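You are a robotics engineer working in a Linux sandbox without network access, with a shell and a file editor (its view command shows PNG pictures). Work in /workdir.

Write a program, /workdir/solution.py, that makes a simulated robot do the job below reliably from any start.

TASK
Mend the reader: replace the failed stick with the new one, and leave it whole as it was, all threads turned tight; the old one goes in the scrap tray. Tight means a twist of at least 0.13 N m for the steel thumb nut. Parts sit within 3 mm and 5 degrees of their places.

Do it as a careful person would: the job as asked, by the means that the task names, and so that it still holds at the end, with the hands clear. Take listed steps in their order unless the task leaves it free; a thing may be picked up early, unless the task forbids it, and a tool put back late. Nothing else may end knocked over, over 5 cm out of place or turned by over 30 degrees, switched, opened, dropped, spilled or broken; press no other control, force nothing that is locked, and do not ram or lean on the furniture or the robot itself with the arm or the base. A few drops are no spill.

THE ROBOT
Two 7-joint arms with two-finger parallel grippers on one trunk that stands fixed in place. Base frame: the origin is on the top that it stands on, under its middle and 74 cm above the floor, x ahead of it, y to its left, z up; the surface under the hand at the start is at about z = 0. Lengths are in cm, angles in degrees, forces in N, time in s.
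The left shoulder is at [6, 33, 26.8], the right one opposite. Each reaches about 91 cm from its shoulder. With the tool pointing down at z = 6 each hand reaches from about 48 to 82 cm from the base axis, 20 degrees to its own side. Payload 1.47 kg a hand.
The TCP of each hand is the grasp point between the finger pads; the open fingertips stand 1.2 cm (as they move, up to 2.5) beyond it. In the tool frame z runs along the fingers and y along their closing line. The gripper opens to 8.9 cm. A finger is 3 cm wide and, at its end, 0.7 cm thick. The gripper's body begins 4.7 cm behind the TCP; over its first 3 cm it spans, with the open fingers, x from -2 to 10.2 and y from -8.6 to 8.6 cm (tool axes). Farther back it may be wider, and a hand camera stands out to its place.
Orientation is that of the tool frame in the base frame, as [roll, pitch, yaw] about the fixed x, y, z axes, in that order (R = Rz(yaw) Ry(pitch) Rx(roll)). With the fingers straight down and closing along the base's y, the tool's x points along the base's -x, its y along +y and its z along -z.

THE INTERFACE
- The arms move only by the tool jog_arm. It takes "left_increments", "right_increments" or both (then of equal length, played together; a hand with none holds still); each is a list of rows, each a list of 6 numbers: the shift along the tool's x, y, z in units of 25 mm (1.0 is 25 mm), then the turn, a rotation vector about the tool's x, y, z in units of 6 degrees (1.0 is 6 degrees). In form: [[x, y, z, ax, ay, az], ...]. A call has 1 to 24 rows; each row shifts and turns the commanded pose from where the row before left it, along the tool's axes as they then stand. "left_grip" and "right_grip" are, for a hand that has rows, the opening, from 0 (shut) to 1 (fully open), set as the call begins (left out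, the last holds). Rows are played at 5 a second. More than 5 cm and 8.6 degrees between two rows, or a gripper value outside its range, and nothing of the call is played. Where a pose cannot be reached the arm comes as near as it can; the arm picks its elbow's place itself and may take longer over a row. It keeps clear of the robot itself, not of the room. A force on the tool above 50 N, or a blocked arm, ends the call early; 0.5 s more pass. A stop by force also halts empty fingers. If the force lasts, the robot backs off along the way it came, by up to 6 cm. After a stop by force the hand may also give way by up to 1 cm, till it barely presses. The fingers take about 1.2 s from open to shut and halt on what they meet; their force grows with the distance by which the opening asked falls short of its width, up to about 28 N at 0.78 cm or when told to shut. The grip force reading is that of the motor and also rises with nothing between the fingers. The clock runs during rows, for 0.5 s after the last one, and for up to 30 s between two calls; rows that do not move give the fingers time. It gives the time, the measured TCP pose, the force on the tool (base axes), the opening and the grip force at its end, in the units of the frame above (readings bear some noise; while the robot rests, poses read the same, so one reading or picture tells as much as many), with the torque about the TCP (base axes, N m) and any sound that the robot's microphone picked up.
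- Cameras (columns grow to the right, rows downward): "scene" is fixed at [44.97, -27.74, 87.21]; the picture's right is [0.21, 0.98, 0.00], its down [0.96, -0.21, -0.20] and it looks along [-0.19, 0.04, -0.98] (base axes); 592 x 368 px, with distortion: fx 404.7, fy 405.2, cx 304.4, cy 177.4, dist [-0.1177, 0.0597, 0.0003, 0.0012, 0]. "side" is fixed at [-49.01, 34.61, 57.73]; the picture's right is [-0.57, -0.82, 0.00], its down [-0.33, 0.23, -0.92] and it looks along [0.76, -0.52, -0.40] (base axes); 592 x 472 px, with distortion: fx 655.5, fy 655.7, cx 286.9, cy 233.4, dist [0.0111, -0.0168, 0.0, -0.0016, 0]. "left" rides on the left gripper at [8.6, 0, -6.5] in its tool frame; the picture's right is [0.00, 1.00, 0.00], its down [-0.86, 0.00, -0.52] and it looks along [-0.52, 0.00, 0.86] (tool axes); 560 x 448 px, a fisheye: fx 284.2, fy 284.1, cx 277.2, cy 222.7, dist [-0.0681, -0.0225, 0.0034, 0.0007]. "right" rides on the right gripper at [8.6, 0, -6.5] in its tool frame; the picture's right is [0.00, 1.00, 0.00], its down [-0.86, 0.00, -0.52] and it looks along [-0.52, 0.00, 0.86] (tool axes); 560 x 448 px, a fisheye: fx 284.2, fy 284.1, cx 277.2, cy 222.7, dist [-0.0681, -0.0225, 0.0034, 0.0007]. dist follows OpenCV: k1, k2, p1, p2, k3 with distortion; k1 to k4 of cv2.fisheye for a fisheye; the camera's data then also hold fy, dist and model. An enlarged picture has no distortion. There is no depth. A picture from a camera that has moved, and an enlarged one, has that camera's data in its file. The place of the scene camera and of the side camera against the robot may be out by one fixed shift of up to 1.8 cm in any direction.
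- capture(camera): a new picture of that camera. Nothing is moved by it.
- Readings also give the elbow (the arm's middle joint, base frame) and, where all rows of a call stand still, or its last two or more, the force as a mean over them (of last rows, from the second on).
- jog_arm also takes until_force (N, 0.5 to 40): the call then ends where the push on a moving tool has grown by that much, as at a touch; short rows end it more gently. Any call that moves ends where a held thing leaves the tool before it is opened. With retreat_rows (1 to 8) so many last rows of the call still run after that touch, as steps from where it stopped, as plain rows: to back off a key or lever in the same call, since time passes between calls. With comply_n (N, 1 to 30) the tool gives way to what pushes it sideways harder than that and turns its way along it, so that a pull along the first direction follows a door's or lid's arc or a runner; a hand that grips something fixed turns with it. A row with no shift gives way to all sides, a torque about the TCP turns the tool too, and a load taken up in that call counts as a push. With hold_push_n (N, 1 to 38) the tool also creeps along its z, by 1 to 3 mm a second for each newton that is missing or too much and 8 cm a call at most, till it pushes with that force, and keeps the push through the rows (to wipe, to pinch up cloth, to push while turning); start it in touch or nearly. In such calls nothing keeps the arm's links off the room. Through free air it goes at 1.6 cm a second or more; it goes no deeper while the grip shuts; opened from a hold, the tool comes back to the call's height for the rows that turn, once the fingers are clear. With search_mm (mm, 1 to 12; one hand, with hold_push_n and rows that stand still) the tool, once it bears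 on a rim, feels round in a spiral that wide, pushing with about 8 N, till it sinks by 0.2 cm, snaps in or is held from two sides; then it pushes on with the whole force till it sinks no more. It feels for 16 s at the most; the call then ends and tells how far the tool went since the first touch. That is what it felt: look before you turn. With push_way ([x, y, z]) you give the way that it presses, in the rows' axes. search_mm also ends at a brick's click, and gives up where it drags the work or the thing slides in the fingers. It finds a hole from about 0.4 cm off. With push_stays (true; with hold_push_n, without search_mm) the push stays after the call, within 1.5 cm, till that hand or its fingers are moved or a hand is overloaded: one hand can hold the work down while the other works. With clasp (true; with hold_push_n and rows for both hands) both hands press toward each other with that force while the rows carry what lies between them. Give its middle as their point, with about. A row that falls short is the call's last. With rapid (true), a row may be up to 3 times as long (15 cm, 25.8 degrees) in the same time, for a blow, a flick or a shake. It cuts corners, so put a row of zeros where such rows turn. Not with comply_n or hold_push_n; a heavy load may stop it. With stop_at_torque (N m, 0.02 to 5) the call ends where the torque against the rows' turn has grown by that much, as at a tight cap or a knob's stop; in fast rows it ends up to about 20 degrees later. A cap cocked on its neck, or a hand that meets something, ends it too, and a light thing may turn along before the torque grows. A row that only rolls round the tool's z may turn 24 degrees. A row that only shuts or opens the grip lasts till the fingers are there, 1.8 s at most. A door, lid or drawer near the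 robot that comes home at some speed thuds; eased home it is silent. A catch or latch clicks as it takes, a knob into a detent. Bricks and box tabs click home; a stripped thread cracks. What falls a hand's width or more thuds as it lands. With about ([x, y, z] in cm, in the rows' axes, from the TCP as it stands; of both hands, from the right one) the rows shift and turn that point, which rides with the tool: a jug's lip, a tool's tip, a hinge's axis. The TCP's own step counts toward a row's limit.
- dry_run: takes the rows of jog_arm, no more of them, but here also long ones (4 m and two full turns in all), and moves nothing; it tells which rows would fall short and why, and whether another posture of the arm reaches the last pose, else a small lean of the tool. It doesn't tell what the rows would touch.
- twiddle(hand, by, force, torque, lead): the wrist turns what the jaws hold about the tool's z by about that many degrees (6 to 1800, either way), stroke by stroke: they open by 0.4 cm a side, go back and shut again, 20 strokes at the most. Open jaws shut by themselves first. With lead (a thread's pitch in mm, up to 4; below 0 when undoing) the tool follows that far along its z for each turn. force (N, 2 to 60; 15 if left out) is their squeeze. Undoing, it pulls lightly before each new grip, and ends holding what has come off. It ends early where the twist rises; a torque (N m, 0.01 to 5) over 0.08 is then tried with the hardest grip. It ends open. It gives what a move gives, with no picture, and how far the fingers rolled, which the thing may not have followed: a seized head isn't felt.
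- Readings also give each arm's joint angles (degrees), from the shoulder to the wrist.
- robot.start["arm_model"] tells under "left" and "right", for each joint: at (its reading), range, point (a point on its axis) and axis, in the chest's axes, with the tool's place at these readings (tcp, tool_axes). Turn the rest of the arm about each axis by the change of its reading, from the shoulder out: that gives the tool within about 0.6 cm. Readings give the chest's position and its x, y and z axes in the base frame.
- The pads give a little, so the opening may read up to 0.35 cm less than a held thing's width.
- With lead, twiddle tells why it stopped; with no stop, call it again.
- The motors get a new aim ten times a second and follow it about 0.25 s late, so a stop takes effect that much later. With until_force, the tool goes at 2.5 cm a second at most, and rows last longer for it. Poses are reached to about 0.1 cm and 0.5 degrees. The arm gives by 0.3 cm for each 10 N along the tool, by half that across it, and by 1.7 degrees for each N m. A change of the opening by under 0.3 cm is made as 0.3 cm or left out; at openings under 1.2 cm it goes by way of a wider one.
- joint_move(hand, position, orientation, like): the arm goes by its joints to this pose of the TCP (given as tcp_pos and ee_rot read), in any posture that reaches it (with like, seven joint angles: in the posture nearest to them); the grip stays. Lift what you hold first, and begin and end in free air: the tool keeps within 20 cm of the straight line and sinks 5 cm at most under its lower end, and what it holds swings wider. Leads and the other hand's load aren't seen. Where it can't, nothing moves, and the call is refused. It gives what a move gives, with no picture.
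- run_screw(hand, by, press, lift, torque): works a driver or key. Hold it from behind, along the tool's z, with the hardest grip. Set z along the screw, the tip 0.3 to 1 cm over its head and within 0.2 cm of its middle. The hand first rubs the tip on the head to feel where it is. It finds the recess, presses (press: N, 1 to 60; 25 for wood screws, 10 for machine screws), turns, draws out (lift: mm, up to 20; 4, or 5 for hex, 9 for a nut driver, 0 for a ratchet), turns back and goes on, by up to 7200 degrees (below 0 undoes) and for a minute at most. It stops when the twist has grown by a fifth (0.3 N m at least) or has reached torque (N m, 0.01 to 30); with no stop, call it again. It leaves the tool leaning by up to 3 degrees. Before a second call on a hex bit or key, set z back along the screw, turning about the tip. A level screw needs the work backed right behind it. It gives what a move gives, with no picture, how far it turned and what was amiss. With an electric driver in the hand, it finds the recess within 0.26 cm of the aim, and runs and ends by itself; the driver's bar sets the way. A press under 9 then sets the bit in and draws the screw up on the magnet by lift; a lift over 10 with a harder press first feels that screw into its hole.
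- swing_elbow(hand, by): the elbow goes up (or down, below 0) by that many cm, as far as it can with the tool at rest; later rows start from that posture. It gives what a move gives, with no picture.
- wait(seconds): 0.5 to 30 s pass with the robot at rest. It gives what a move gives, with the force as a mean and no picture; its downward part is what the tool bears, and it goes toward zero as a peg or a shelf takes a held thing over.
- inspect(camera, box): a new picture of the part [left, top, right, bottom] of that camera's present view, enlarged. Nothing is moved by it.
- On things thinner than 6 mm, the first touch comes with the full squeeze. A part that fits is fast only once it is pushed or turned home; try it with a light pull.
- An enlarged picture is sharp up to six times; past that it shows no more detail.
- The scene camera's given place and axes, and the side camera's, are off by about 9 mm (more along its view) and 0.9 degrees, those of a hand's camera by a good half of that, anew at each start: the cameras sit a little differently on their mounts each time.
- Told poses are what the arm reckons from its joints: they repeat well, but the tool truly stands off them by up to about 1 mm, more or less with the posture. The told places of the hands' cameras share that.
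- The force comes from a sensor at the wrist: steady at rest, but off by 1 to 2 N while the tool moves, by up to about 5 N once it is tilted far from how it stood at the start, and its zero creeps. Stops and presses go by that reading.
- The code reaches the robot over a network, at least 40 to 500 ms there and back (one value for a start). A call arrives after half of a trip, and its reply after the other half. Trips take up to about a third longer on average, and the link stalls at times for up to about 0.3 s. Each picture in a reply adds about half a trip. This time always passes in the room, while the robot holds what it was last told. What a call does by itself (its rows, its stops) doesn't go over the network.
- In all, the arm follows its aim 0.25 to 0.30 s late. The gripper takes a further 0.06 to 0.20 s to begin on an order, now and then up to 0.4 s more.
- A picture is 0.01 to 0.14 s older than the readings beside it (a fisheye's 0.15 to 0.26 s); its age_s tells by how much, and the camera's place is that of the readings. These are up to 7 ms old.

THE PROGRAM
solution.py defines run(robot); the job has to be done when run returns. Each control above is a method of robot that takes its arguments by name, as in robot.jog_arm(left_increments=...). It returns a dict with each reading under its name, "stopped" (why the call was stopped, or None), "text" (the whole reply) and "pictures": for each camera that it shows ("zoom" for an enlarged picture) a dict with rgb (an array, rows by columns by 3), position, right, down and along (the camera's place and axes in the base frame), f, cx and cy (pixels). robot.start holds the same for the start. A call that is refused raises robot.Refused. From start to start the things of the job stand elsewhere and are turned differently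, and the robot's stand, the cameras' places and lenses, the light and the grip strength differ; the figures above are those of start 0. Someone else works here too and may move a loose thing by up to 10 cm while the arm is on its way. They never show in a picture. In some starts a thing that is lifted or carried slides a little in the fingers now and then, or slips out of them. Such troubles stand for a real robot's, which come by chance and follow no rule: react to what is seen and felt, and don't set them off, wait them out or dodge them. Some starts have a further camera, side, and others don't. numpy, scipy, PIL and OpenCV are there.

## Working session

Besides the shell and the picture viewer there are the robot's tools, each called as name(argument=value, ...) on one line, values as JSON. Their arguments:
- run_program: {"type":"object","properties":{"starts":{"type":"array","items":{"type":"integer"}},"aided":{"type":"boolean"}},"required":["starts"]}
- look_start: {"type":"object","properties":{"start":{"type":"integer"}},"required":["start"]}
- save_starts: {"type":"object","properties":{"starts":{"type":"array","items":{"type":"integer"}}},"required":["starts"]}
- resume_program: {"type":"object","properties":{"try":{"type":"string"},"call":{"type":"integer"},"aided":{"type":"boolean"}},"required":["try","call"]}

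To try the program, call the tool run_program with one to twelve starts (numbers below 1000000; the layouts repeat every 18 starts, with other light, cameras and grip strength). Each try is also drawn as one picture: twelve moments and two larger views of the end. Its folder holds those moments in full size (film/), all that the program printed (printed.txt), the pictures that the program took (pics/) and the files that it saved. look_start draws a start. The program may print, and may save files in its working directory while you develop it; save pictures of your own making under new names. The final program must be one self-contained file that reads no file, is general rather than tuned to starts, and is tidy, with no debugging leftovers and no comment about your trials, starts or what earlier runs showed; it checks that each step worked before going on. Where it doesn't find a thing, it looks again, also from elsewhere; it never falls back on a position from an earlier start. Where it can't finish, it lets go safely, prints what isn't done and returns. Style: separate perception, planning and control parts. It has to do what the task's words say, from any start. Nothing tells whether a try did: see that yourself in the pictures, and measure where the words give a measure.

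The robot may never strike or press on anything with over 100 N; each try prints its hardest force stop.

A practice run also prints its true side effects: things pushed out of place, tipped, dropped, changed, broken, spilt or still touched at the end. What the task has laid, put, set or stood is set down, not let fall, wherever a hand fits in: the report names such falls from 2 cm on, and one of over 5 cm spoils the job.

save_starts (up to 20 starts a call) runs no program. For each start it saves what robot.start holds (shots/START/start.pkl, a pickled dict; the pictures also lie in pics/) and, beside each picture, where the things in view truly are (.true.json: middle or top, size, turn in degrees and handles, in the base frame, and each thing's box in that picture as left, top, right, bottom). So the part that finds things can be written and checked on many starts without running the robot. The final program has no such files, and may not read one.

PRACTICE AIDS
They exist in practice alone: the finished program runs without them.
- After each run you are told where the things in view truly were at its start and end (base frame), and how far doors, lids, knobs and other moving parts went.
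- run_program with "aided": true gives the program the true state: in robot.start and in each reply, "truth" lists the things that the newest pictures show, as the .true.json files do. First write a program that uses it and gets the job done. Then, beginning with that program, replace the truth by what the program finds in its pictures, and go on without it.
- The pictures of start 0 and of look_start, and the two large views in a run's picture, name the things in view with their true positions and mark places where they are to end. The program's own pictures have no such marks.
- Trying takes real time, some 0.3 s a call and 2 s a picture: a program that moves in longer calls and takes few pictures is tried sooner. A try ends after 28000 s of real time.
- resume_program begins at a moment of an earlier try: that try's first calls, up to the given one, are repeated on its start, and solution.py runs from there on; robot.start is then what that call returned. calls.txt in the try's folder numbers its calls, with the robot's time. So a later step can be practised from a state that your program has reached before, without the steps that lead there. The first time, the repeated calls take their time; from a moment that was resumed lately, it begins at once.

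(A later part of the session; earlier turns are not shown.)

```bash
cd /workdir; cat src/27_world.py src/36_grasps.py
```

```text
Place = collections.namedtuple("Place", "parent offset cost", defaults=[0.0])    # where a part may be put


class World:
    """Where everything is.  Each thing stands on the table or rides on another thing or a hand."""

    def __init__(self):
        self.places = {}

    def put(self, name, pose, parent=None):
        """Notes a thing's pose, given in its parent's frame if it has one."""
        self.places[name] = parent, pose

    def move(self, name, pose):
        """Notes a thing's pose in the base frame; it keeps its parent."""
        parent = self.parent(name)
        self.put(name, pose if parent is None else inverse(self.pose(parent)) @ pose, parent)

    def at(self, place):
        parent, offset = place[:2]
        return offset if parent is None else self.pose(parent) @ offset

    def pose(self, name):
        return self.at(self.places[name])

    def knows(self, name):
        return name in self.places and (self.parent(name) is None or self.knows(self.parent(name)))

    def parent(self, name):
        return self.places[name][0]

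    def offset(self, name):
        return self.places[name][1]

    def riders(self, name):
        return [rider for rider, (parent, _) in self.places.items() if parent == name]

    def root(self, name):
        parent = self.parent(name)
        return name if parent is None else self.root(parent)

    def things(self, without=()):
        return [name for name in self.places if name in SHAPES and name not in without and self.knows(name)]

    def shape(self, name):
        """A thing's shape together with all that rides on it."""
        whole = copy.deepcopy(SHAPES[name])
        for rider in self.riders(name):
            whole.add(SHAPES[rider], self.offset(rider))
        return whole

    def solids(self, without=()):
        return [solid.moved(self.pose(name)) for name in self.things(without) for solid in SHAPES[name].solids]


class Floor:
    """A map of the table from above: where it is bare and how high the other things may stand."""

    SLOPE, SMALL_THINGS, LOW_THINGS, TALL_THINGS = 2.6, 5.5, 11.5, 27.0

    def __init__(self):
        self.grid = Grid((-12, -85), (80, 60), 0.4)
        self.forget()

    def forget(self):
        self.known = np.zeros(self.grid.shape, bool)
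        self.clutter = np.zeros(self.grid.shape, bool)
        self.heights = np.full(self.grid.shape, np.nan, np.float32)

    def update(self, view, world):
        """Takes in what an overhead view shows of the table between the known things."""
        grid = self.grid
        colours, shown = grid.picture(view, 0.0)
        hidden = np.zeros(grid.shape, np.uint8)
        for name in world.things():
            corners = carry(world.pose(name), SHAPES[name].corners())
            cast = view.eye + (corners - view.eye) * view.eye[2] / (view.eye[2] - corners[:, 2:])
            grid.fill(hidden, np.vstack([corners, cast]), 1)
        seen = shown & (grid.grown(hidden, 1.6) == 0)
        near = seen & (np.linalg.norm(grid.points() - place_of(world.pose("reader")), axis=2) < 22)
        if near.sum() < 500:
            return
        marked, bright = self.marks(colours, near)
        filled = grid.closed(marked & seen, 8) & bright & seen      # blank paper between printed marks
        paper = grid.grown(cv2.GaussianBlur(filled.astype(np.float32), (0, 0), 5 / grid.step) > 0.5, 6) > 0
        closed = grid.closed((marked | filled | paper & bright) & seen, 2.8)
        self.clutter[seen] = closed[seen]
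        self.known |= seen
        depth = self.depth(self.clutter)
        sloped = np.minimum(1.5 + self.SLOPE * depth, self.TALL_THINGS)
        boxy = np.where(grid.grown(depth, 3.6) > 2.2, self.LOW_THINGS, sloped)      # high right to the edge
        self.heights[shown] = (self.clutter * np.where(paper, sloped, boxy))[shown]

    def marks(self, colours, near):
        """Which cells look like neither table nor mat, and which are bright."""
        logs = np.log(colours + 12)
        warmth, greenness = logs[..., 0] - logs[..., 2], logs[..., 1] - logs[..., [0, 2]].mean(2)
        warmth = warmth - np.percentile(warmth[near], 55)
        greenness = greenness - np.median(greenness[near])
        light = logs.mean(2) - np.percentile(logs.mean(2)[near], 35)
        strokes = cv2.morphologyEx(light.astype(np.float32), cv2.MORPH_BLACKHAT, self.grid.disc(1.2))
        marked = (warmth > 0.2) | (warmth < -0.62) | (np.abs(greenness) > 0.12) | (light < -0.8) | (strokes > 0.17)
        return marked, (light > 0.1) & (np.abs(warmth) < 0.2)

    def least_known(self, middle):
        """Places about the middle, those first near which the most is unseen."""
        places = Grid(middle - 30, middle + 31, 15).points().reshape(-1, 3)
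        distances = np.linalg.norm(places - middle, axis=1)
        unseen = self.grid.read(cv2.blur((~self.known).astype(np.float32), (45, 45)), places)
        return [places[k] for k in np.argsort(distances / 60 - np.sqrt(np.maximum(unseen, 0))) if distances[k] < 35]

    def block(self, points):
        """Notes that something stands under these points."""
        layer = np.zeros(self.grid.shape, np.float32)
        self.grid.fill(layer, points, 1)
        self.clutter |= layer > 0

    def depth(self, mask):
        """How far each cell lies inside the mask."""
        return self.grid.step * cv2.distanceTransform(mask.astype(np.uint8), cv2.DIST_L2, 5)

    def terrain(self, world, without=()):
        """The height of all that stands on the table, or may stand where it is unseen."""
        things = np.zeros_like(self.heights)
        for name in world.things(without):
            if world.root(name) not in HANDS:
                corners, layer = carry(world.pose(name), SHAPES[name].corners()), np.zeros_like(things)
                self.grid.fill(layer, corners, corners[:, 2].max())
                things = np.maximum(things, layer)
        unseen = np.where(self.depth(things == 0) < 9, self.SMALL_THINGS, self.LOW_THINGS)
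        return np.maximum(things, np.where(np.isnan(self.heights), unseen, self.heights))


Grasp = collections.namedtuple("Grasp", "height width opening back tilts")
NUT_GRASP = Grasp(height=0.33, width=2.1, opening=3.2, back=0.0, tilts=(0,))
STICK_GRASP = Grasp(height=0.18, width=2.2, opening=3.2, back=0.0, tilts=(0, -14, 14))
GRASPS = {"hood": Grasp(height=1.1, width=4.8, opening=6.2, back=0.0, tilts=(0, -18, 18)),
          "heat sink": Grasp(height=0.25, width=4.4, opening=6.0, back=0.0, tilts=(0, -14, 14)),
          "plug": Grasp(height=0.22, width=1.47, opening=2.6, back=0.35, tilts=(0, -15, 15)),
          "first nut": NUT_GRASP, "second nut": NUT_GRASP, "old stick": STICK_GRASP, "new stick": STICK_GRASP}
FINGER_HALF_WIDTH = 1.5


def grasp_pose(grasp, azimuth, tilt):
    """The tool in a part's frame: jaws across the azimuth, the fingers' lowest corner at the grasp's height."""
    height = grasp.height + FINGER_HALF_WIDTH * np.sin(np.radians(abs(tilt)))
    return shift(-grasp.back, 0, height) @ pointing_down(azimuth, tilt) @ shift(z=-finger_reach(grasp.width))


def grasps_of(name, azimuths=(0, 180)):
    """The ways to hold a part, each with a cost."""
    grasp = GRASPS[name]
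    return [(grasp_pose(grasp, azimuth, tilt), 1.0 * (tilt != 0) + abs(wrap(2 * azimuth)) / 100)
            for azimuth in azimuths for tilt in grasp.tilts]


def table_costs(tools, drops):
    """The cost of each tool pose for meeting the table, which may stop the fingers short by so much."""
    def lowest(points):
        return (tools[:, 2, :3] @ points.T).min(1) + tools[:, 2, 3]

    fingers = lowest(finger_points(2.0))
    return 100 * ((lowest(HAND_BODY) < 0.8) | (fingers < -np.array(drops))) + 3 * ramp(fingers, 0, -1)


def fallen_grasps(name, pose, solids, random):
    """The ways to hold a part that lies anyhow among these solids: (spin of the part, grasp, cost)."""
    grasp, shape = GRASPS[name], SHAPES[name]
    if shape.repeat:
        headings = list(itertools.product((0,), (0, 180), (0, -15, 15, -30, 30)))
    else:
        level = np.degrees(np.arctan2(pose[2, 1], pose[2, 0]))
        headings = list(itertools.product(level + np.arange(0, 360, 30), (0,), range(-180, 180, 15)))
    spots = np.array(list(itertools.product(np.linspace(-2.2, 2.2, 5) if shape.repeat else (0,),   # along the part
                                            (0, -1.1, 1.1), (0.55, 0.35, 0.2, 0))))     # across the pad, and up it
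    spot_costs = 0.5 * np.abs(spots[:, :2]).sum(1) + 4 * tightness(spots[:, 2], 0.45, 0)
    waist, tip = shape.corners()[:, 2].max() / 2, finger_reach(grasp.width)
    fingers = np.vstack([finger_points(grasp.opening), finger_points(grasp.width)])
    fingers = fingers[fingers[:, 2] > tip - 3]

    def room(tools, points):
        points = np.einsum("nij,pj->npi", tools[:, :3, :3], points) + tools[:, None, :3, 3]
        return np.min([points[..., 2]] + [solid.distance(points) for solid in solids], axis=(0, 2))

    options = []
    for spin, azimuth, tilt in headings:
        frame, heading = pose @ turn(z=spin), pointing_down(azimuth, tilt)
        lean, roll = 180 - lean_of(frame @ heading), abs(frame[2, 1])
        if lean < 66 and roll < 0.65:
            grasps = np.array([shift(along, 0, waist) @ heading @ shift(x, 0, up - tip) for along, x, up in spots])
            gaps = np.minimum(room(frame @ grasps, fingers), room(frame @ grasps, HAND_BODY) - 0.6)
            costs = spot_costs + random.uniform(0, 0.7, len(gaps))
            costs += 3 * tightness(gaps, 0.35, 0.05) + 100 * (gaps < 0.05)
            if costs.min() < 100:
                options.append((turn(z=spin), grasps[costs.argmin()],
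                                costs.min() + lean / 60 + 2 * roll + abs(tilt) / 30 * bool(shape.repeat)))
    if not options:
        raise Unreachable(f"the fingers can't get at the {name} where it lies")
    return options


def presses(spot, sides, tilts, solids=SHAPES["reader"].solids[1:]):
    """Ways to put shut fingers on a spot among solids, the wrist leaning to a side: (tool, opening, cost)."""
    tip = np.array([(x, y, finger_reach(0)) for x in (-FINGER_HALF_WIDTH, FINGER_HALF_WIDTH) for y in (-0.7, 0.7)])
    fingers, options = finger_points(0), []
    for side, tilt, azimuth in itertools.product(sides, tilts, range(0, 360, 45)):
        pose = turn(z=side) @ turn(y=tilt) @ pointing_down(azimuth)
        corners = carry(pose, tip)
        lowest = corners[corners[:, 2] < corners[:, 2].min() + 0.01].mean(0)
        pose = shift(*(spot - lowest)) @ pose
        if min(solid.distance(carry(pose, fingers)).min() for solid in solids) > 0.25:
            options.append((pose, 0.0, (tilt - tilts[0]) / 30 + 0.4 * (azimuth % 90 != 0)))
    return options


def stick_presses():
    """Ways to hold the reader down by its stick, leaning away from the plug."""
    top = SEATS["old stick"][2, 3] + STICK_HEIGHT
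    return [(pose, opening, cost + tipping) for x, tipping in ((1.0, 0), (1.8, 0.5), (2.9, 2))
            for pose, opening, cost in presses((x, 0, top), (-70, -35, 0, 35, 70), (18, 27, 36))]


def top_presses(spot, tilts, solids):
    """Ways to press on a spot, upright if that can be."""
    leaning = presses(spot, range(0, 360, 45), tilts, solids)
    return presses(spot, (0,), (0,), solids) + [(pose, opening, cost + 1.5) for pose, opening, cost in leaning]


def plug_presses():
    """Ways to press on the plug's head."""
    return top_presses(carry(SEATS["plug"], (0, 0, PLUG_HEIGHT + PLUG_PROUD)), (12,), SHAPES["reader"].solids)


def plate_presses():
    """Ways to hold the reader down by a corner of its plate, leaning away from the bay."""
    return [press for end, edge in itertools.product((-1, 1), (-1, 1))
            for press in presses((8.5 * end, 2.2 * edge, PLATE_TOP),
                                 edge * (90 - end * np.array([0, 45, 90])), (10, 20, 30))]


class Parking:
    """Finds places on the bare table for the parts that come off."""

    def __init__(self, arms, world, floor):
        self.world, self.floor = world, floor
        self.shoulders = np.array([arm.chain.shoulder[:2] for arm in arms.values()])

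    @staticmethod
    def footprint(name):
        reach = GRASPS[name].opening / 2 + 1.2
        fingers = box_edges(((-1.6, 1.6), (-reach, reach), (0, 0)), 1.5)
        corners = SHAPES[name].corners()
        body = box_edges([(low, high) for low, high in zip(corners.min(0), corners.max(0) * [1, 1, 0])], 1.5)
        return np.unique(np.vstack([fingers, body]), axis=0)

    def lies_free(self, name):
        """Whether a part lies flat on the table, with room for the fingers round it."""
        pose, floor = self.world.pose(name), self.floor
        heights = floor.grid.read(floor.terrain(self.world, [name]), carry(pose, 1.15 * self.footprint(name)))
        return name != "plug" and lean_of(pose) < 8 and pose[2, 3] < 0.3 and not heights.any()

    def drags(self, name):
        """Shifts that draw a loose part out into the open, and their costs."""
        grid, solids = self.floor.grid, self.world.solids(without=[name])
        points = carry(self.world.pose(name), np.vstack([SHAPES[name].points, SHAPES[name].corners()]))
        ways = np.array([(x, y, 0) for length in (4, 8) for x, y in polygon(0, 0, length, 12)])
        paths = points + np.array([0, 0.1, 0.3, 0.6, 1])[:, None, None, None] * ways[:, None]
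        gaps = np.min([solid.distance(paths) for solid in solids], axis=(0, 3))
        pushes = (gaps < np.minimum(gaps[0], 0.3) - 0.15).any(0) | grid.read(self.floor.clutter, paths[3:]).any((0, 2))
        room = grid.read(self.floor.depth(self.floor.terrain(self.world, [name]) == 0), paths[-1]).min(1)
        return np.array([shift(*way) for way in ways]), 100 * pushes + 2 * tightness(room, 3, 0)

    def ranked(self, name, blocked):
        """All poses with room for the part, the best first, and their costs."""
        grid, reader = self.floor.grid, self.world.pose("reader")
        room = self.floor.depth(blocked == 0)
        places = Grid(place_of(reader) - 38, place_of(reader) + 38, 1.5).points().reshape(-1, 3)
        places = places[grid.read(room, places) > 2]
        reach = np.linalg.norm(places[:, None, :2] - self.shoulders, axis=2)
        way_there = np.linspace(place_of(reader), places, 30)
        far = (0.05 * np.linalg.norm(places - place_of(reader), axis=1)
               + 3 * grid.read(self.floor.clutter, way_there).any(0)                    # not behind other things
               + 2 * (tightness(reach, 28, 20) + tightness(reach, 60, 70)).min(1)       # easy for one hand
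               + (tightness(reach, 24, 14) + tightness(reach, 60, 74)).max(1)           # and better for both
               + 2 * tightness(np.linalg.norm(places, axis=1), 20, 12))                 # away from the trunk
        poses, costs = [], []
        for yaw in range(-180, 180, 15 if SHAPES[name].repeat else 60):
            rotation = turn(z=yaw_of(reader) + yaw)
            gap = grid.read(room, places[:, None] + carry(rotation, self.footprint(name))).min(1)
            poses += [shift(*place) @ rotation for place in places[gap > 0.7]]
            costs += list((far + 2 * tightness(gap, 3, 0.7) + abs(yaw) / 300)[gap > 0.7])
        if not poses:
            raise Failure(f"there is no room to put the {name} down")
        order = np.argsort(costs)
        return np.array(poses)[order], np.array(costs)[order]

    def places(self, name, count=50):
        """A spread of good places for a part that leave room for the covers still to come off."""
        floor = self.floor
        blocked = (~floor.known | floor.clutter | (floor.terrain(self.world) > 0)).astype(np.float32)
        for later in ("heat sink", "hood"):
            if later != name and self.world.parent(later) == "reader":
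                best = self.ranked(later, blocked)[0][0]
                floor.grid.fill(blocked, carry(best, 1.08 * SHAPES[later].corners()), 1)
        poses, costs = self.ranked(name, blocked)
        chosen, left = [], np.ones(len(poses), bool)
        while left.any() and len(chosen) < count:
            chosen.append(left.argmax())
            offsets = poses - poses[chosen[-1]]
            left &= (np.linalg.norm(offsets[:, :2, 3], axis=1) > 5) | (np.linalg.norm(offsets[:, :2, 0], axis=1) > 0.7)
        return [Place(None, poses[k], costs[k]) for k in chosen]
```

```bash
cd /workdir; cat src/43_scout.py src/46_handler.py
```

```text
class Scout(Mover):
    """Looks for things, moving the cameras where it must."""

    SURE, CLEAR = 0.52, 0.74    # the ratings from which a thing counts as seen, and as seen beyond doubt
    READER_SLACK = (0, 0, 0.15, 0.3, 0.3, 0)

    def __init__(self, robot):
        super().__init__(robot)
        self.overhead = Camera(robot, "scene", doubt=3.0)
        self.overhead_pose = self.overhead.first.pose
        self.parking = Parking(self.arms, self.world, self.floor)
        self.fallen = {}    # the parts that lie anyhow, each with the views that showed it

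    def view(self, arm, points=None):
        """A view from a hand, or from the overhead camera if there is no arm."""
        if arm is None:
            spheres = np.vstack([MAST[:-1]] + [each.chain.body(each.joints) for each in self.arms.values()])
            return self.overhead.view(self.overhead_pose, [Ball(ball[:3], ball[3] + 1.5) for ball in spheres], points)
        other = self.arms[other_hand(arm.name)]
        screens = [solid.grown(0.15) for solid in hand_solids(arm.pose, arm.opening)[:5]]
        if not other.at_rest:
            screens += [solid.grown(0.3) for solid in hand_solids(other.pose, other.opening)]
        return arm.camera.view(arm.pose @ arm.mount, screens, points, arm.pose)

    def all_but(self, name):
        """The other things, made a little larger so that none, and so no twin, can be taken for this one."""
        return [solid.grown(0.15) for solid in self.world.solids(without=[name, *self.world.riders(name)])]

    def rate(self, arm, name, guess, focus=None):
        """Looks closely for a thing at about this pose."""
        shape, doubt = self.world.shape(name), (arm.camera if arm else self.overhead).doubt
        view = self.view(arm, frame_of(shape, guess, 1.3) if focus is None else around(focus, 6.5, 4.2, 1))
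        slack = self.READER_SLACK if name == "reader" and arm else STILL
        ray = place_of(guess) - view.eye
        step = min(0.03 * np.linalg.norm(ray), 1.8)
        count = round(0.7 * doubt / step)
        if doubt:
            slack = (0, 0, 0.8 * step, 1, 1, 0)
        return best_of(identify(view, shape, shift(*k * step * unit(ray)) @ guess, self.all_but(name), slack)
                       for k in range(-count, count + 1))

    def sightings(self, arm, name, middle, reach):
        """Searches a whole picture for a thing and rates the likeliest places."""
        shape = self.world.shape(name)
        for _, guess in search(self.view(arm), shape, middle, reach):
            if self.world.knows(name):      # of the ways round that look alike, it is the nearest
                change = wrap(yaw_of(self.world.pose(name)) - yaw_of(guess))
                guess = guess @ turn(z=180 * (abs(change) > 90) if shape.repeat else change)
            yield self.rate(arm, name, guess)

    def note(self, name, sightings):
        """Takes the first clear sighting, or else the best one if that is good enough; gives its rating or 0."""
        best = Sighting(0.0, None)
        for sighting in sightings:
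            best = best_of([best, sighting])
            if best.rating > self.CLEAR:
                break
        if best.rating < self.SURE:
            return 0.0
        self.world.put(name, best.pose)
        return best.rating

    def spot(self, arm, name, middle, reach):
        return self.note(name, self.sightings(arm, name, middle, reach))

    def tour(self, places, height):
        """Brings an empty hand over each of the places that one can reach; yields its arm and the place."""
        for place in places:
            with contextlib.suppress(Unreachable):
                yield self.hover_over(place, height), place

    def find(self, arm, name):
        """Looks for a thing that is not where it was: nearby, from higher up, then all over the table."""
        last = self.world.pose(name)
        for height in (14, 22, 30):
            if arm.pose[2, 3] < height:
                arm.glide([lifted(arm.pose, height)])
            if self.spot(arm, name, place_of(last), 14):
                return
        if name in GRASPS and not arm.load:
            raise Dropped(f"the {name} is not where it was")
        self.discover(name)

    def discover(self, name):
        """Searches the table about the reader: from above, then with the hands where that left doubt."""
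        self.clear_view()
        middle = place_of(self.world.pose("reader")) if self.world.knows("reader") else np.array([28.0, -14.0, 0.0])
        rating = self.spot(None, name, middle, 40)
        if rating < self.CLEAR:
            places = ([place_of(self.world.pose(name))] if rating else []) + self.floor.least_known(middle)
            if not any(self.spot(arm, name, place, 18) for arm, place in self.tour(places, 27)):
                raise Failure(f"the {name} is nowhere to be seen")
        self.world.put(name, levelled(self.world.pose(name)))

    def locate(self, arm, name, focus=None):
        """Notes where a thing, with all that rides on it, is now; true if about where it was thought."""
        name = self.world.root(name)
        before = self.world.pose(name)
        if name in self.fallen:
            if not self.follow_fallen(arm, name, [before], self.fallen[name][:2], self.SURE):
                raise Dropped(f"the {name} is not where it fell")
        else:
            rating, pose = self.rate(arm, name, levelled(before), focus)
            here = Sighting(rating * (1.25 if near(name, before, pose, 0.6, 3) else 1), pose)   # it is likely there
            if not self.note(name, itertools.chain([here], self.sightings(arm, name, place_of(before), 12))):
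                self.find(arm, name)
                return False
        return near(name, before, self.world.pose(name), 1.3, 8)

    def refit(self, arm, name, spans):
        """Looks how a part sits in its place or in the fingers; tells whether it was seen there."""
        guess = self.world.pose(name)
        shape = FALLEN_SHAPES[name] if name in self.fallen else SHAPES[name]
        view = self.view(arm, frame_of(shape, guess, 0.7))
        slack = (0.03, 0.03, 0.03, 0.3, 0.3, 0.3 * bool(shape.repeat))
        rating, pose = best_fit(view, shape, guess, spans, slack, self.world.solids(without=[name]))
        if rating > self.SURE:
            self.world.move(name, pose)
        return rating > self.SURE

    def candidates(self, arm, name, middle):
        """The three likeliest spots where a part may lie anyhow, each as its sightings and the close view."""
        shape, whole, spots = FALLEN_SHAPES[name], self.view(arm), []
        tops = self.floor.grid.grown(self.floor.terrain(self.world, without=[name]), shape.radius + 1)
        height_at = functools.partial(self.floor.grid.read, tops)
        for rough in distinct(whole, shape, search_fallen(whole, name, middle, 11, height_at, 4)):
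            view = self.view(arm, frame_of(shape, rough, 2.2))
            sightings = best_first(fit_fallen([view], shape, guess, self.all_but(name), self.planner.random)
                                   for guess in [rough] + search_fallen(view, name, place_of(rough), 2.5, height_at, 1))
            if sightings[0].rating > self.SURE:
                spots.append((sightings, view))
        return sorted(spots, key=lambda spot: -spot[0][0].rating)[:3]

    def follow_fallen(self, arm, name, guesses, views, enough):
        """Adds a view to the earlier ones of a fallen part; notes the part if they all agree, and tells so."""
        shape = FALLEN_SHAPES[name]
        views = [*views, self.view(arm, frame_of(shape, guesses[0], 2.2))]
        rating, pose = best_of(fit_fallen(views, shape, guess, self.all_but(name), self.planner.random)
                               for guess in guesses)
        if rating > enough:
            self.world.put(name, pose)
            self.fallen[name] = views
        return rating > enough

    def second_look(self, name, sightings, view):
        """Looks at such a spot from other sides; tells whether the part is there."""
        guesses = [sighting.pose for sighting in sightings]
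        for side, enough in ((1, self.CLEAR), (-1, (self.CLEAR + self.SURE) / 2), (1.6, self.SURE)):
            with contextlib.suppress(Unreachable):
                arm = self.hover_over(place_of(guesses[0]), 12, yaw_of(view.tool) + side * np.array([70, 100, 130]))
                if self.follow_fallen(arm, name, guesses, [view], enough):
                    return True
        return False

    def find_fallen(self, name):
        """Looks for a part that lies anyhow, from all sides and then farther off, until two views agree on it."""
        world, last = self.world, self.world.pose(name)
        for arm in self.arms.values():
            if arm.pose[2, 3] < 13:
                arm.glide([lifted(arm.pose, 13)], 1.5)
        offsets = np.vstack([[0, 0], polygon(0, 0, 6, 3), polygon(0, 0, 16, 6), polygon(0, 0, 30, 10)])
        if not any(self.second_look(name, *spot) for arm, place in self.tour(last[:2, 3] + offsets, 16)
                   for spot in self.candidates(arm, name, place)):
            raise Failure(f"the {name} is nowhere to be seen")
        if name in NUTS and world.pose(name)[:3, 2] @ last[:3, 2] < -0.5:      # its two faces look alike
            self.turn_over(name)
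        if self.parking.lies_free(name):
            world.put(name, levelled(world.pose(name)))
            del self.fallen[name]

    def turn_over(self, nut):
        """Notes that a nut is the other way up than was thought."""
        self.world.move(nut, self.world.pose(nut) @ aslant(nut, 180))

    def map_table(self):
        self.clear_view()
        self.floor.forget()
        self.floor.update(self.view(None), self.world)

    def align_overhead(self):
        """Corrects the overhead camera's place by the reader, which the hands have measured."""
        self.clear_view()
        measured = self.world.pose("reader")
        if self.spot(None, "reader", place_of(measured), 6):
            seen = flat(*place_of(self.world.pose("reader")), yaw_of(self.world.pose("reader")))
            if near("reader", measured, seen, 6, 3):
                self.overhead_pose, self.overhead.doubt = measured @ inverse(seen) @ self.overhead_pose, 0.0
        self.world.put("reader", measured)

    def calibrate(self, arm):
        """Finds how the hand's camera sits on the hand, from five views of the reader."""
        for _ in range(4):
            stations = self.planner.calibration_poses(arm.name, self.world.pose("reader"))
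            self.travel(arm, raised(stations[0], 6), stations[0])
            if not self.spot(arm, "reader", place_of(self.world.pose("reader")), 7):
                self.find(arm, "reader")
                continue
            shape, pose = self.world.shape("reader"), self.world.pose("reader")
            views, poses = [], []
            for station in self.planner.calibration_poses(arm.name, pose):
                if not self.travel(arm, self.planner.cleared(arm.name, station)):
                    continue
                view = self.view(arm, frame_of(shape, pose, 1.5))
                fit = fit_shape([view], shape, pose, (1.6, 1.6, 1.2, 0, 0, 2.5), (0, 0, 0, 1, 1, 0))
                if fit.found > self.SURE:
                    views.append(view)
                    poses.append(fit.pose)
                    pose = flat(*place_of(fit.pose), yaw_of(fit.pose))
            if len(views) >= 4:
                mount, pose, miss = fit_mount(views, shape, poses, arm.mount)
                if miss < 0.9:
                    arm.mount, arm.camera.doubt = mount, 0.0
                    self.world.put("reader", pose)
                    return
        raise Failure(f"the {arm.name} camera could not be calibrated")


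class Handler(Scout):
    """Takes parts, carries them and sets them down."""

    HOVER = 4.5     # how far over its work a hand stops to look
    TRIES = ((0, 0), (0, 0.1), (0, -0.1), (0.12, 0), (-0.12, 0))

    def goals(self, places, grasp):
        """The tool poses that put a part, held like this, in each place, and their costs."""
        tools = np.array([self.world.at(place) for place in places]) @ grasp
        drops = [0.05 if place.parent else 1.15 for place in places]
        return tools, [place.cost for place in places] + table_costs(tools, drops)

    def ways_to_hold(self, name, places):
        """The grasps of a part where it is: (spin of the part, grasp, cost)."""
        world = self.world
        if name in self.fallen:
            options = fallen_grasps(name, world.pose(name), world.solids(without=[name]), self.planner.random)
            return [(spin, grasp, cost + self.goals(places, grasp)[1].min()) for spin, grasp, cost in options]
        free_yaw = not SHAPES[name].repeat and world.root(name) != "reader"
        return [(turn(z=yaw), *grasp) for yaw in range(0, 360, 30 if free_yaw else 360) for grasp in grasps_of(name)]

    def reach_for(self, name, places=(), swing=0.0, place_swing=0.0):
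        """Brings an open hand over a part and measures it; gives the arm and the grasp.

        places: where the part may have to go next.
        """
        world = self.world
        for _ in range(5):
            options = self.ways_to_hold(name, places)
            hand, index = self.planner.choose_visit(
                [world.pose(name) @ spin @ grasp for spin, grasp, _ in options], swing=swing,
                goals=(lambda k: self.goals(places, options[k][1])) if places else None, goal_swing=place_swing,
                extra=np.array([cost for _, _, cost in options]))
            spin, grasp, _ = options[index]
            world.put(name, world.offset(name) @ spin, world.parent(name))
            arm, tool = self.use(hand), world.pose(name) @ grasp
            arm.grip(GRASPS[name].opening)
            focus = world.pose(name) if world.root(name) == "reader" else None
            if self.travel(arm, raised(tool, self.HOVER), tool, swing) and self.locate(arm, name, focus):
                return arm, grasp
        raise Unreachable(f"no hand gets over the {name}")

    def come_down(self, arm, tool, way=UP):
        """Brings the fingers round a part, from that side; tells whether they got there freely."""
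        above = shift(*2.4 * unit(way - way @ tool[:3, 1] * tool[:3, 1])) @ tool
        if not arm.feel(above, 6, 0.5) and arm.is_at(above):
            arm.settle(above)
            arm.zero_force()
            if arm.is_at(tool, 0.12 if arm.feel(tool, 5, 0.4) else 0.25):
                return True
        arm.dead_ends.append(tool)
        return False

    def close_on(self, arm, grasp):
        """Shuts the fingers hard; tells whether they hold something of the grasp's width."""
        arm.grip(grasp.width - 1)
        return abs(arm.opening - grasp.width) < 0.25

    def attach(self, arm, name, tool):
        """Notes that the fingers shut on the part at this tool pose, which centred and squared it."""
        held = inverse(tool) @ self.world.pose(name)
        square = turn(y=np.degrees(np.arctan2(held[0, 2], held[2, 2]))) @ turn(z=0 if held[1, 1] > 0 else 180)
        self.world.put(name, shift(held[0, 3], 0, held[2, 3]) @ square, arm.name)

    def release(self, arm, place):
        name, topples = arm.load, place.parent is None and lean_of(place.offset) < 45
        self.world.put(name, levelled(place.offset) if topples else place.offset, place.parent)
        self.fallen.pop(name, None)
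        arm.grip(GRASPS[name].opening)
        arm.rise(self.HOVER)

    def take(self, name, places, place_swing=0.0):
        """Picks a part up; gives the arm that has it."""
        world = self.world
        for _ in range(4):
            arm, grasp = self.reach_for(name, places, place_swing=place_swing)
            parent, offset = world.parent(name), world.offset(name)
            if self.come_down(arm, world.pose(name) @ grasp) and self.close_on(arm, GRASPS[name]):
                tool = arm.pose
                self.attach(arm, name, tool)
                arm.feel(raised(tool, 2.2), 9, 0.25)
                if arm.push[2] > -4:    # more would be the reader, caught on the part
                    return arm
                arm.feel(tool, 8, 0.3)
                world.put(name, offset, parent)
            arm.grip(GRASPS[name].opening)
            arm.rise(self.HOVER)
        raise Unreachable(f"the {name} could not be picked up")

    def carry_to(self, arm, places, swing=0.0):
        """Carries the load over one of its places, measures both and gives that place."""
        world, name = self.world, arm.load
        long_part = SHAPES[name].radius > 6
        for _ in range(5):
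            tools, costs = self.goals(places, inverse(world.offset(name)))
            index = self.planner.choose_goal(arm.name, tools, costs, swing)
            place, hover = places[index], raised(tools[index], 3.0)
            if place.parent and long_part:      # it would hide its place
                sides = np.array([hover @ shift(y=aside) for aside in (-7, 7)])
                hover = self.planner.cleared(arm.name, sides[self.planner.choose_goal(arm.name, sides)])
            focus = world.at(place) if place.parent == "reader" and not long_part else None
            arrived = self.travel(arm, hover, tools[index], swing)
            if arrived and (place.parent is None or self.locate(arm, place.parent, focus)):
                self.check_load(arm)
                return place
        raise Unreachable(f"the hand does not get over the place for the {name}")

    def check_load(self, arm):
        """Measures how the load sits in the fingers, in which it may have slid."""
        for spans in ((0.4, 0, 0.3, 0, 5, 0), (1.2, 0, 0.8, 0, 16, 0)):
            if self.refit(arm, arm.load, spans):
                return
        self.shed(arm)

    def shed(self, arm):
        """Lowers a load that hangs anyhow in the fingers until the bare table bears it, and lets it go."""
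        name, places = arm.load, self.parking.places(arm.load)
        tools, costs = self.goals(places, inverse(self.world.offset(name)))
        index = self.planner.choose_goal(arm.name, tools, costs)
        arm.rise(0.6 * SHAPES[name].radius)
        if not self.travel(arm, lifted(tools[index], arm.pose[2, 3]), tools[index]):
            raise Unreachable(f"the hand does not get over a place for the {name}")
        arm.feel(tools[index], 6, 0.3)
        self.release(arm, places[index])
        raise Dropped(f"the {name} slid in the fingers")

    def tool_for(self, arm, pose):
        return pose @ inverse(self.world.offset(arm.load))

    def height_over(self, arm, pose):
        return self.world.pose(arm.load)[2, 3] - pose[2, 3]

    def set_down(self, arm, pose):
        """Lowers the load to this pose, or until the fingers touch just short of it; tells whether it went."""
        droop = -carry(self.tool_for(arm, pose), finger_points(arm.opening))[:, 2].min()
        pose = raised(pose, max(droop, 0))
        tool = self.tool_for(arm, pose)
        arm.settle(raised(tool, self.height_over(arm, pose)))
        if not arm.feel(raised(tool, 0.5), 5, 0.4):
            arm.feel(raised(tool, -0.4), 3.5, 0.1)
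        return self.height_over(arm, pose) < 0.35

    def thread_on(self, arm, pose, depth):
        """Starts the load on studs or in a hole that it meets so far above this pose."""
        for x, y in self.TRIES:
            tool = self.tool_for(arm, pose @ shift(x, y))
            arm.move(raised(tool, self.height_over(arm, pose)), raised(tool, depth + 0.35), pace=1.5)
            arm.settle(raised(tool, depth + 0.35))
            arm.zero_force()
            for wiggled in (False, True):
                if wiggled:
                    arm.wiggle()
                arm.feel(raised(arm.aim, depth - 0.5 - self.height_over(arm, pose)), 4.5, 0.09)
                if self.height_over(arm, pose) < depth - 0.3:
                    return True
            arm.rise(0.5)
        return False

    def slide_on(self, arm, pose, depth):
        """Starts the load like that and lowers it all the way; tells whether it is down."""
        if not self.thread_on(arm, pose, depth):
            return False
        arm.feel(raised(arm.aim, -self.height_over(arm, pose) - 0.1), 7, 0.12)
        return self.height_over(arm, pose) < 0.18

    def put_aside(self, arm, pose):
        """Lowers the load to one of its refuges; tells whether it went."""
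        if arm.load != "plug" or lean_of(pose) > 45:
            return self.set_down(arm, pose)
        self.slide_on(arm, pose, PIN_LENGTH)
        return self.height_over(arm, pose) < PIN_LENGTH - 0.3

    def refuges(self, name):
        """Where a part can wait.  The plug can't stand on its pin, so it is stood in the bore of a nut."""
        if name == "plug":
            places = [Place(nut, flat(0, 0, NUT_HEIGHT, yaw)) for nut in NUTS for yaw in range(0, 360, 45)]
        else:
            places = self.parking.places(name)
        if name not in self.fallen or SHAPES[name].repeat:
            return places
        if name in NUTS:    # let go aslant, it topples on its face; one held upside down is put down as it is
            leans = (-40, -20, 20, 40) + (180,) * (self.world.parent(name) in HANDS)
            places += [Place(None, place.offset @ aslant(name, lean), place.cost + abs(lean) / 20)
                       for place in places[:25] for lean in leans]
        return places + self.halfway_places(name)

    def halfway_places(self, name):
        """Where a round part that one grasp can't right is laid on its side, so that the next one can."""
        spots = [place.offset for place in self.parking.places(name, 40)]
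        costs = self.planner.ease_of([spot @ shift(-2, 0, 2.5) @ pointing_down(0, -45) for spot in spots])
        return [Place(None, spots[k] @ aslant(name, -lean) @ turn(z=spin), costs[k] / 2 + lean / 18)
                for k in np.argsort(costs)[:12] for lean in (90, 112) for spin in (0, 180)]

    def drag(self, name):
        """Draws a loose part that no hand can take out into the open, with shut fingers on its top."""
        world, planner, pose = self.world, self.planner, self.world.pose(name)
        top = [*carry(pose, (0, 0, SHAPES[name].face / 2))[:2], carry(pose, SHAPES[name].corners())[:, 2].max()]
        options = top_presses(top, (15, 30), world.solids(without=[name]))
        if not options:
            raise Failure(f"the fingers can't get at the {name} at all")
        tools, _, extra = map(np.array, zip(*options))
        shifts, costs = self.parking.drags(name)
        costs += np.min([planner.ease_of(shifts @ shift(*top[:2], 3) @ pointing_down(yaw_of(pose) + azimuth))
                         for azimuth in (0, 180)], 0)
        hand, index = planner.choose_visit(tools, goals=lambda k: (shifts @ tools[k], costs), extra=extra)
        arm = self.use(hand)
        arm.grip(2.5)
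        if self.travel(arm, raised(tools[index], self.HOVER), tools[index]) and self.locate(arm, name):
            tool = shift(*place_of(world.pose(name)) - place_of(pose)) @ tools[index]
            way = shifts[planner.choose_goal(hand, shifts @ tool, costs)]
            arm.grip(0)
            if not arm.feel(raised(tool, 0.8), 6, 0.5) and arm.feel(raised(tool, -0.5), 3, 0.1):
                arm.glide([way @ arm.aim], 0.4, hold_push_n=5, push_way=(-UP @ tool[:3, :3]).tolist())
                world.move(name, way @ world.pose(name))
            arm.rise(self.HOVER)
            arm.grip(GRASPS[name].opening)
            self.find_fallen(name)

    def move_part(self, name, places, lower, swing=0.0):
        """One try to put a part, which a hand may have already, in one of its places."""
        arm = self.arms.get(self.world.parent(name)) or self.take(name, places, swing)
        place = self.carry_to(arm, places, swing)
        if lower(arm, self.world.at(place)):
            self.release(arm, place)
            return self.confirm(arm, name)
        arm.rise(2.5)
        if place.parent is None:
            self.floor.block(carry(place.offset, SHAPES[name].corners()))
        return False

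    def transfer(self, name, places=None, lower=None, swing=0.0):
        """Puts a part in one of its places, or aside if none is given.

        A part that fell, that no hand brings there in one go or that won't go in twice is first put aside,
        and one that can't even be put aside is first dragged.
        lower: brings an arm's load down to a pose and tells whether it went.
        """
        detour, stuck, misses = False, False, 0
        for _ in range(12):
            aside = places is None or detour or name in self.fallen
            try:
                if stuck:
                    stuck = detour = False
                    self.drag(name)
                elif aside:
                    detour = not self.move_part(name, self.refuges(name), self.put_aside)
                    if places is None and not detour:
                        return
                elif self.move_part(name, places, lower, swing):
                    return
                else:
                    misses += 1
                    detour = misses % 2 == 0
            except Dropped as drop:
                print(f"Trouble: {drop}; looking for it.")
                self.find_fallen(name)
            except Unreachable as trouble:
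                print(f"Trouble: {trouble}; trying another way.")
                detour, stuck = True, aside and self.world.parent(name) is None
        raise Failure(f"the {name} does not go into its place")

    def confirm(self, arm, name):
        """Looks whether a part that was let go stands in its place; if not, it counts as fallen."""
        world = self.world
        place = Place(world.parent(name), world.offset(name))
        if place.parent:
            self.locate(arm, name, world.pose(name) if place.parent == "reader" else None)
        limits = (1.0, 8) if place.parent in (None, "tray") else (0.35, 4)
        spans = (0.5, 0.3, 0.2, 0, 2, 0) if "stick" in name else (0.5, 0.5, 0, 0, 0, 3 * bool(SHAPES[name].repeat))
        upright = lean_of(world.pose(name)) < 45
        if not (upright and self.refit(arm, name, spans) and near(name, world.at(place), world.pose(name), *limits)):
            self.find_fallen(name)
            if not (upright and near(name, world.at(place), world.pose(name), *limits)):
                return False
            self.fallen.pop(name, None)
            world.put(name, inverse(world.at(Place(place.parent, UPRIGHT))) @ world.pose(name), place.parent)
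        if place.parent and SHAPES[name].repeat < 360:      # it is centred by its bore or pin
            world.put(name, place.offset, place.parent)
        return True
```

```bash
cd /workdir; cat src/50_job.py
```

```text
# ======================================================================================
# The job
# ======================================================================================

class Job(Handler):
    SWING = 23.5        # how far the jaws may roll to each side beside the hood
    TIGHT, JUST_TIGHT = 0.22, 0.17      # N m, the second for jaws that slip; the task asks for 0.13 at least
    PLUG_HOLDS, STICK_HOLDS = (36, 38, 40), (25, 32, 36)    # how hard the reader is held down, from try to try

    def __init__(self, robot):
        super().__init__(robot)
        self.seats = dict(SEATS)

    def steps(self):
        first, second = NUTS
        return [("find the reader, the new stick and the tray", self.survey),
                ("undo the first nut", lambda: self.unscrew(first)),
                ("put the first nut aside", lambda: self.transfer(first)),
                ("undo the second nut", lambda: self.unscrew(second)),
                ("put the second nut aside", lambda: self.transfer(second)),
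                ("take the hood off", lambda: self.transfer("hood")),
                ("take the heat sink off", lambda: self.transfer("heat sink")),
                ("look into the reader", self.look_inside),
                ("pull the plug", self.pull_plug),
                ("put the plug aside", lambda: self.transfer("plug")),
                ("draw the old stick from its socket", self.unseat_stick),
                ("put the old stick in the tray", self.scrap_stick),
                ("lay the new stick in", self.lay_stick),
                ("push the new stick home", self.seat_stick),
                ("push the plug in", self.fit_plug),
                ("put the heat sink on", lambda: self.fit_cover("heat sink")),
                ("put the hood on", lambda: self.fit_cover("hood")),
                ("put the first nut on", lambda: self.fit_nut(first)),
                ("tighten the first nut", lambda: self.tighten(first)),
                ("put the second nut on", lambda: self.fit_nut(second)),
                ("tighten the second nut", lambda: self.tighten(second)),
                ("check the work", self.check)]

    def seat(self, name):
        return self.world.pose("reader") @ self.seats[name]

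    # ---- finding things

    def survey(self):
        world = self.world
        for name in SEATS:
            if name != "new stick":
                world.put(name, SEATS[name], "reader")
        self.discover("reader")
        self.map_table()
        for hand in HANDS[::-1]:
            self.calibrate(self.use(hand))
        self.align_overhead()
        self.discover("tray")
        self.discover("new stick")
        self.map_table()

    def look_over(self, name):
        """Looks at a thing from straight above; gives the arm that did."""
        for _ in range(4):
            pose = self.world.pose(name)
            arm = self.hover_over(place_of(pose), 12, yaw_of(pose) + np.arange(0, 360, 45))
            if self.locate(arm, name):
                return arm
        raise Failure(f"the {name} does not stay where it is seen")

    def look_inside(self):
        """Only the open reader shows at which end its socket is."""
        before = self.world.pose("reader")
        self.look_over("reader")
        if apart(before, self.world.pose("reader"))[1] > 90:
            for name in ("heat sink", "hood", *NUTS):
                self.seats[name] = turn(z=180) @ self.seats[name]

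    # ---- nuts

    def grab_nut(self, nut, way):
        """Puts open jaws round a nut, rolled back for a stroke; gives the arm and that pose."""
        for _ in range(3):
            arm, grasp = self.reach_for(nut, swing=self.SWING)
            start = self.seat(nut) @ grasp @ turn(z=-way * self.SWING)
            if self.come_down(arm, start):
                return arm, start
            arm.rise(self.HOVER)
        raise Failure(f"the fingers can't get round the {nut}")

    def stroke(self, arm, way, firm, **options):
        """Shuts the jaws and rolls them through one stroke, a firm one slowly; way 1 tightens and -1 undoes."""
        rows, squeeze = (12, 1.0) if firm else (2, 0.4)
        roll = [0, 0, 0, 0, 0, way * 2 * self.SWING / rows]
        stopped = arm.jog([STILL] + [roll] * rows, NUT_GRASP.width - squeeze, **options)
        if abs(arm.opening - NUT_GRASP.width) > 0.3:
            raise Failure("the nut is not between the fingers")
        return stopped

    def swing_back(self, arm, start):
        roll = np.clip(between(arm.aim, start)[5] / 2, -24, 24)
        arm.jog([STILL] + [[0, 0, 0, 0, 0, roll]] * 2, NUT_GRASP.width + 0.6)

    def unscrew(self, nut):
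        arm, start = self.grab_nut(nut, -1)
        for count in range(1, 80):
            self.stroke(arm, -1, firm=count <= 2)
            if count >= 42 and count % 3 == 0 and self.light_pull(arm) < 1.6:
                arm.grip(NUT_GRASP.opening)
                arm.rise(self.HOVER)
                self.world.put(nut, raised(self.seats[nut], THREAD_LENGTH), "reader")
                return
            self.swing_back(arm, start)
        raise Failure(f"the {nut} does not come off its thread")

    @staticmethod
    def light_pull(arm):
        """Pulls lightly at what the jaws hold and lets it down again; gives the force that it withstood."""
        rest, lift = arm.force, arm.step_along(UP, 0.13)
        arm.jog([lift, lift, STILL, STILL])
        pull = rest[2] - arm.force[2]
        arm.jog([-lift, -lift])
        return pull

    def fit_nut(self, nut):
        self.transfer(nut, [Place("reader", raised(self.seats[nut], THREAD_LENGTH))], self.start_nut, self.SWING)

    def start_nut(self, arm, pose):
        """Lowers a nut onto its thread.  One that is upside down, which doesn't show, sinks past the thread's start."""
        if not self.thread_on(arm, pose, STUD_TOP - pose[2, 3]):
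            return False
        arm.feel(raised(arm.aim, -self.height_over(arm, pose) - THREAD_LENGTH), 5, 0.1)
        if self.height_over(arm, pose) < -0.27:
            self.turn_over(arm.load)
            self.fallen[arm.load] = []
            return False
        return self.height_over(arm, pose) < 0.18

    def run_down(self, arm, start):
        """Turns a nut until two strokes in a row have ended at the full twist; tells whether they did."""
        stops = 0
        for count in range(70):
            twist = self.TIGHT if count < 56 else self.JUST_TIGHT
            stopped = self.stroke(arm, 1, firm=stops > 0 or not 0 < count < 40, stop_at_torque=twist)
            stops = stops + 1 if stopped and "torque" in stopped else 0
            if stops == 2:
                return True
            self.swing_back(arm, start)
        return False

    def tighten(self, nut):
        for _ in range(2):
            arm, start = self.grab_nut(nut, 1)
            tight = self.run_down(arm, start)
            arm.grip(NUT_GRASP.opening)
            arm.rise(self.HOVER)
            self.world.put(nut, self.seats[nut], "reader")
            self.locate(arm, nut, self.seat(nut))
            seen = self.refit(arm, nut, (0.5, 0.5, 0, 0, 0, 0))
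            if tight and seen and near(nut, self.seat(nut), self.world.pose(nut), 0.25, 4):
                return
        raise Failure(f"the {nut} does not come tight on the hood")

    # ---- covers

    def fit_cover(self, name):
        place = Place("reader", self.seats[name])
        self.transfer(name, [place], functools.partial(self.slide_on, depth=STUD_TOP - place.offset[2, 3]))

    # ---- work with two hands

    def take_places(self, holds, works):
        """Brings one hand near a hold on the reader and the other near its work on it.

        Gives the holding arm, its tool pose, the working arm and its pose in the reader's frame.
        """
        world = self.world
        for _ in range(4):
            hand, *chosen = self.planner.choose_pair(*[[(world.pose("reader") @ pose, *rest) for pose, *rest in options]
                                                       for options in (holds, works)])
            holder, worker = self.use(hand), self.arms[other_hand(hand)]
            hold, work = holds[chosen[0]], works[chosen[1]]
            if self.stand_by(holder, *hold[:2]):
                tool = world.pose("reader") @ hold[0]
                if self.stand_by(worker, *work[:2]):
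                    return holder, tool, worker, work[0]
            self.stand_back(holder, worker)
        raise Failure("the hands do not get to their places at the reader")

    def stand_by(self, arm, pose, opening):
        tool = self.world.pose("reader") @ pose
        arm.grip(opening)
        return self.travel(arm, tool @ shift(z=-5.5), tool) and self.locate(arm, "reader")

    def stand_back(self, holder, worker):
        """Draws the free hands back along their fingers, and sends the holding one away."""
        for arm in (worker, holder):
            if not arm.at_rest and not arm.load:
                arm.move(arm.pose @ shift(z=-8), pace=1.5)
        self.rest(holder)

    def join_in(self, worker, work, grasp):
        """Grips with the second hand once the first has its hold; tells whether that went well."""
        if not self.locate(worker, "reader", self.world.pose("reader") @ work):
            return False
        tool = self.world.pose("reader") @ work
        return self.come_down(worker, tool, -tool[:3, 2]) and self.close_on(worker, grasp)

    @staticmethod
    def press_down(arm, tool, force):
        """Leans shut fingers on the reader until they bear this force."""
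        if arm.feel(raised(tool, 0.7), 6, 0.5):
            return False
        arm.zero_force()
        arm.feel(raised(tool, -0.4), 4, 0.15)
        return arm.is_at(tool, 0.4) and arm.bear(force)

    def pull_plug(self):
        grasp = GRASPS["plug"]
        works = [(SEATS["plug"] @ turn(z=yaw) @ pose, grasp.opening, cost + abs(yaw) / 40)
                 for yaw in (0, -25, 25) for pose, cost in grasps_of("plug")]
        for force in self.PLUG_HOLDS:
            if self.world.parent("plug") != "reader":
                return
            holder, hold, worker, work = self.take_places(stick_presses(), works)
            to_socket = self.world.pose("reader")[:3, 0]    # a press away from it would unseat the stick
            if self.press_down(holder, hold, force * UP - 3 * to_socket) and self.join_in(worker, work, grasp):
                tool = worker.pose
                if worker.urge(UP, 0.6 * force + 5, 1.2):
                    worker.feel(raised(tool, 1.6), 8, 0.2)
                is_out = worker.push[2] > -3.5 and abs(worker.opening - grasp.width) < 0.25
                worker.ease()
                if is_out:
                    self.attach(worker, "plug", tool)
            holder.ease()
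            if not worker.load:
                worker.grip(grasp.opening)
            self.stand_back(holder, worker)
        if self.world.parent("plug") == "reader":
            raise Failure("the plug does not come out")

    def fit_plug(self):
        """Stands the plug in its hole and presses it home; without a click it has to withstand a light pull."""
        places = [Place("reader", raised(SEATS["plug"], PLUG_PROUD) @ turn(z=yaw), abs(yaw) / 40)
                  for yaw in (0, -20, 20)]
        for _ in range(3):
            self.transfer("plug", places, functools.partial(self.slide_on, depth=PIN_LENGTH - PLUG_PROUD))
            if self.press_plug() or self.plug_holds():
                return self.world.put("plug", SEATS["plug"], "reader")
        raise Failure("the plug does not go home")

    def press_plug(self):
        """Presses on the plug with shut fingers; tells whether it clicked."""
        poses, _, costs = map(np.array, zip(*plug_presses()))
        for _ in range(4):
            hand, index = self.planner.choose_visit(self.world.pose("reader") @ poses, extra=costs)
            arm = self.use(hand)
            if self.stand_by(arm, poses[index], 0.0):
                self.press_down(arm, self.world.pose("reader") @ poses[index], 39 * UP)
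                clicked = bool(arm.heard)
                arm.ease()
                arm.rise(self.HOVER)
                return clicked
        return False

    def plug_holds(self):
        arm, grasp = self.reach_for("plug")
        holds = (self.come_down(arm, self.world.pose("plug") @ grasp) and self.close_on(arm, GRASPS["plug"])
                 and self.light_pull(arm) > 2.5)
        arm.grip(GRASPS["plug"].opening)
        arm.rise(self.HOVER)
        return holds

    def slide_stick(self, name, way, travel, force):
        """Pushes (way 1) or pulls (-1) the stick in the bay while the other hand holds the reader down."""
        works = [(self.world.offset(name) @ shift(-0.1) @ pose, STICK_GRASP.opening, cost)
                 for pose, cost in grasps_of(name)]
        holder, hold, worker, work = self.take_places(plate_presses(), works)
        if self.press_down(holder, hold, force * UP) and self.join_in(worker, work, STICK_GRASP):
            tool, along = worker.pose, way * self.world.pose("reader")[:3, 0]
            if way > 0:
                worker.bear(4 * UP)
            if worker.urge(along, force + 3, travel) and way < 0:
                worker.ease()
                worker.feel(shift(*travel * along) @ tool, 4, 0.1)
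            worker.ease()
        worker.grip(STICK_GRASP.opening)
        holder.ease()
        self.stand_back(holder, worker)
        self.measure_stick(worker, name)

    def measure_stick(self, arm, name):
        """How far the stick lies behind its seat."""
        seat = self.seats[name]
        self.world.put(name, seat @ shift(-STICK_TRAVEL / 2), "reader")
        self.locate(arm, "reader")
        if not self.refit(arm, name, (0.7, 0.15, 0, 0, 0, 1.5)):
            raise Failure(f"the {name} is not in the bay")
        self.locate(arm, "reader")

    def stick_gap(self, name):
        return self.seats[name][0, 3] - self.world.offset(name)[0, 3]

    def unseat_stick(self):
        self.measure_stick(self.look_over("reader"), "old stick")
        for force in self.STICK_HOLDS:
            self.slide_stick("old stick", -1, max(STICK_TRAVEL - self.stick_gap("old stick"), 0.1), force)
            if self.stick_gap("old stick") > STICK_TRAVEL - 0.14:
                return
        raise Failure("the old stick does not leave its socket")

    def seat_stick(self):
        for force in self.STICK_HOLDS:
            self.slide_stick("new stick", 1, self.stick_gap("new stick") + 0.6, force)
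            if self.stick_gap("new stick") < 0.12:
                self.world.put("new stick", self.seats["new stick"], "reader")
                return
        raise Failure("the new stick does not go home")

    # ---- sticks

    def scrap_stick(self):
        places = [Place("tray", flat(x, 0, TRAY_FLOOR, yaw) @ shift(0.28), abs(x) / 2)
                  for x in (0, -1.2, 1.2) for yaw in (0, 180)]
        self.transfer("old stick", places, self.set_down)

    def lay_stick(self):
        place = Place("reader", SEATS["new stick"] @ shift(-STICK_TRAVEL - 0.04))
        self.transfer("new stick", [place], functools.partial(self.slide_on, depth=0.45))

    # ---- the end

    def check(self):
        """A last look at the whole reader; then the hands go away."""
        self.look_over("reader")
        self.clear_view()

    def back_off(self):
        """Takes the strain off the hands and draws them back from their work."""
        for arm in self.arms.values():
            with contextlib.suppress(Failure):
                if not arm.at_rest:
                    arm.ease()
                    if not arm.load and arm.asked_opening < arm.opening - 0.2:
                        arm.grip(arm.opening + 1.1)
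        for arm in self.arms.values():
            with contextlib.suppress(Failure):
                if arm.pose[2, 3] < 12:
                    arm.feel(raised(arm.pose, 3) if arm.load else arm.pose @ shift(z=-8), 8, 0.5)

    def attempt(self, step):
        """Does a step, and begins it anew if it fails; the third failure is final."""
        for arm in self.arms.values():
            arm.dead_ends.clear()
        for _ in range(2):
            try:
                return step()
            except Failure as trouble:
                print(f"Trouble: {trouble}; beginning the step again.")
                self.back_off()
        return step()

    def let_go(self):
        """Sets down what is still held, if need be where the hand is, and takes the hands away."""
        self.back_off()
        for arm in self.arms.values():
            with contextlib.suppress(Failure):
                if arm.load:
                    self.transfer(arm.load)
            with contextlib.suppress(Failure):
                if arm.load:
                    arm.feel(raised(arm.pose, -arm.pose[2, 3]), 4, 0.4)
                    self.release(arm, Place(None, self.world.pose(arm.load)))
        with contextlib.suppress(Failure):
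            self.clear_view()


def run(robot):
    job = Job(robot)
    steps = job.steps()
    for index, (label, step) in enumerate(steps):
        try:
            job.attempt(step)
        except Exception as trouble:    # whatever it is, the hands must let go safely
            print(f"Could not {label}: {trouble}.")
            job.let_go()
            print("Not done: " + "; ".join(label for label, _ in steps[index:]) + ".")
            return
    print("The reader is mended.")
```

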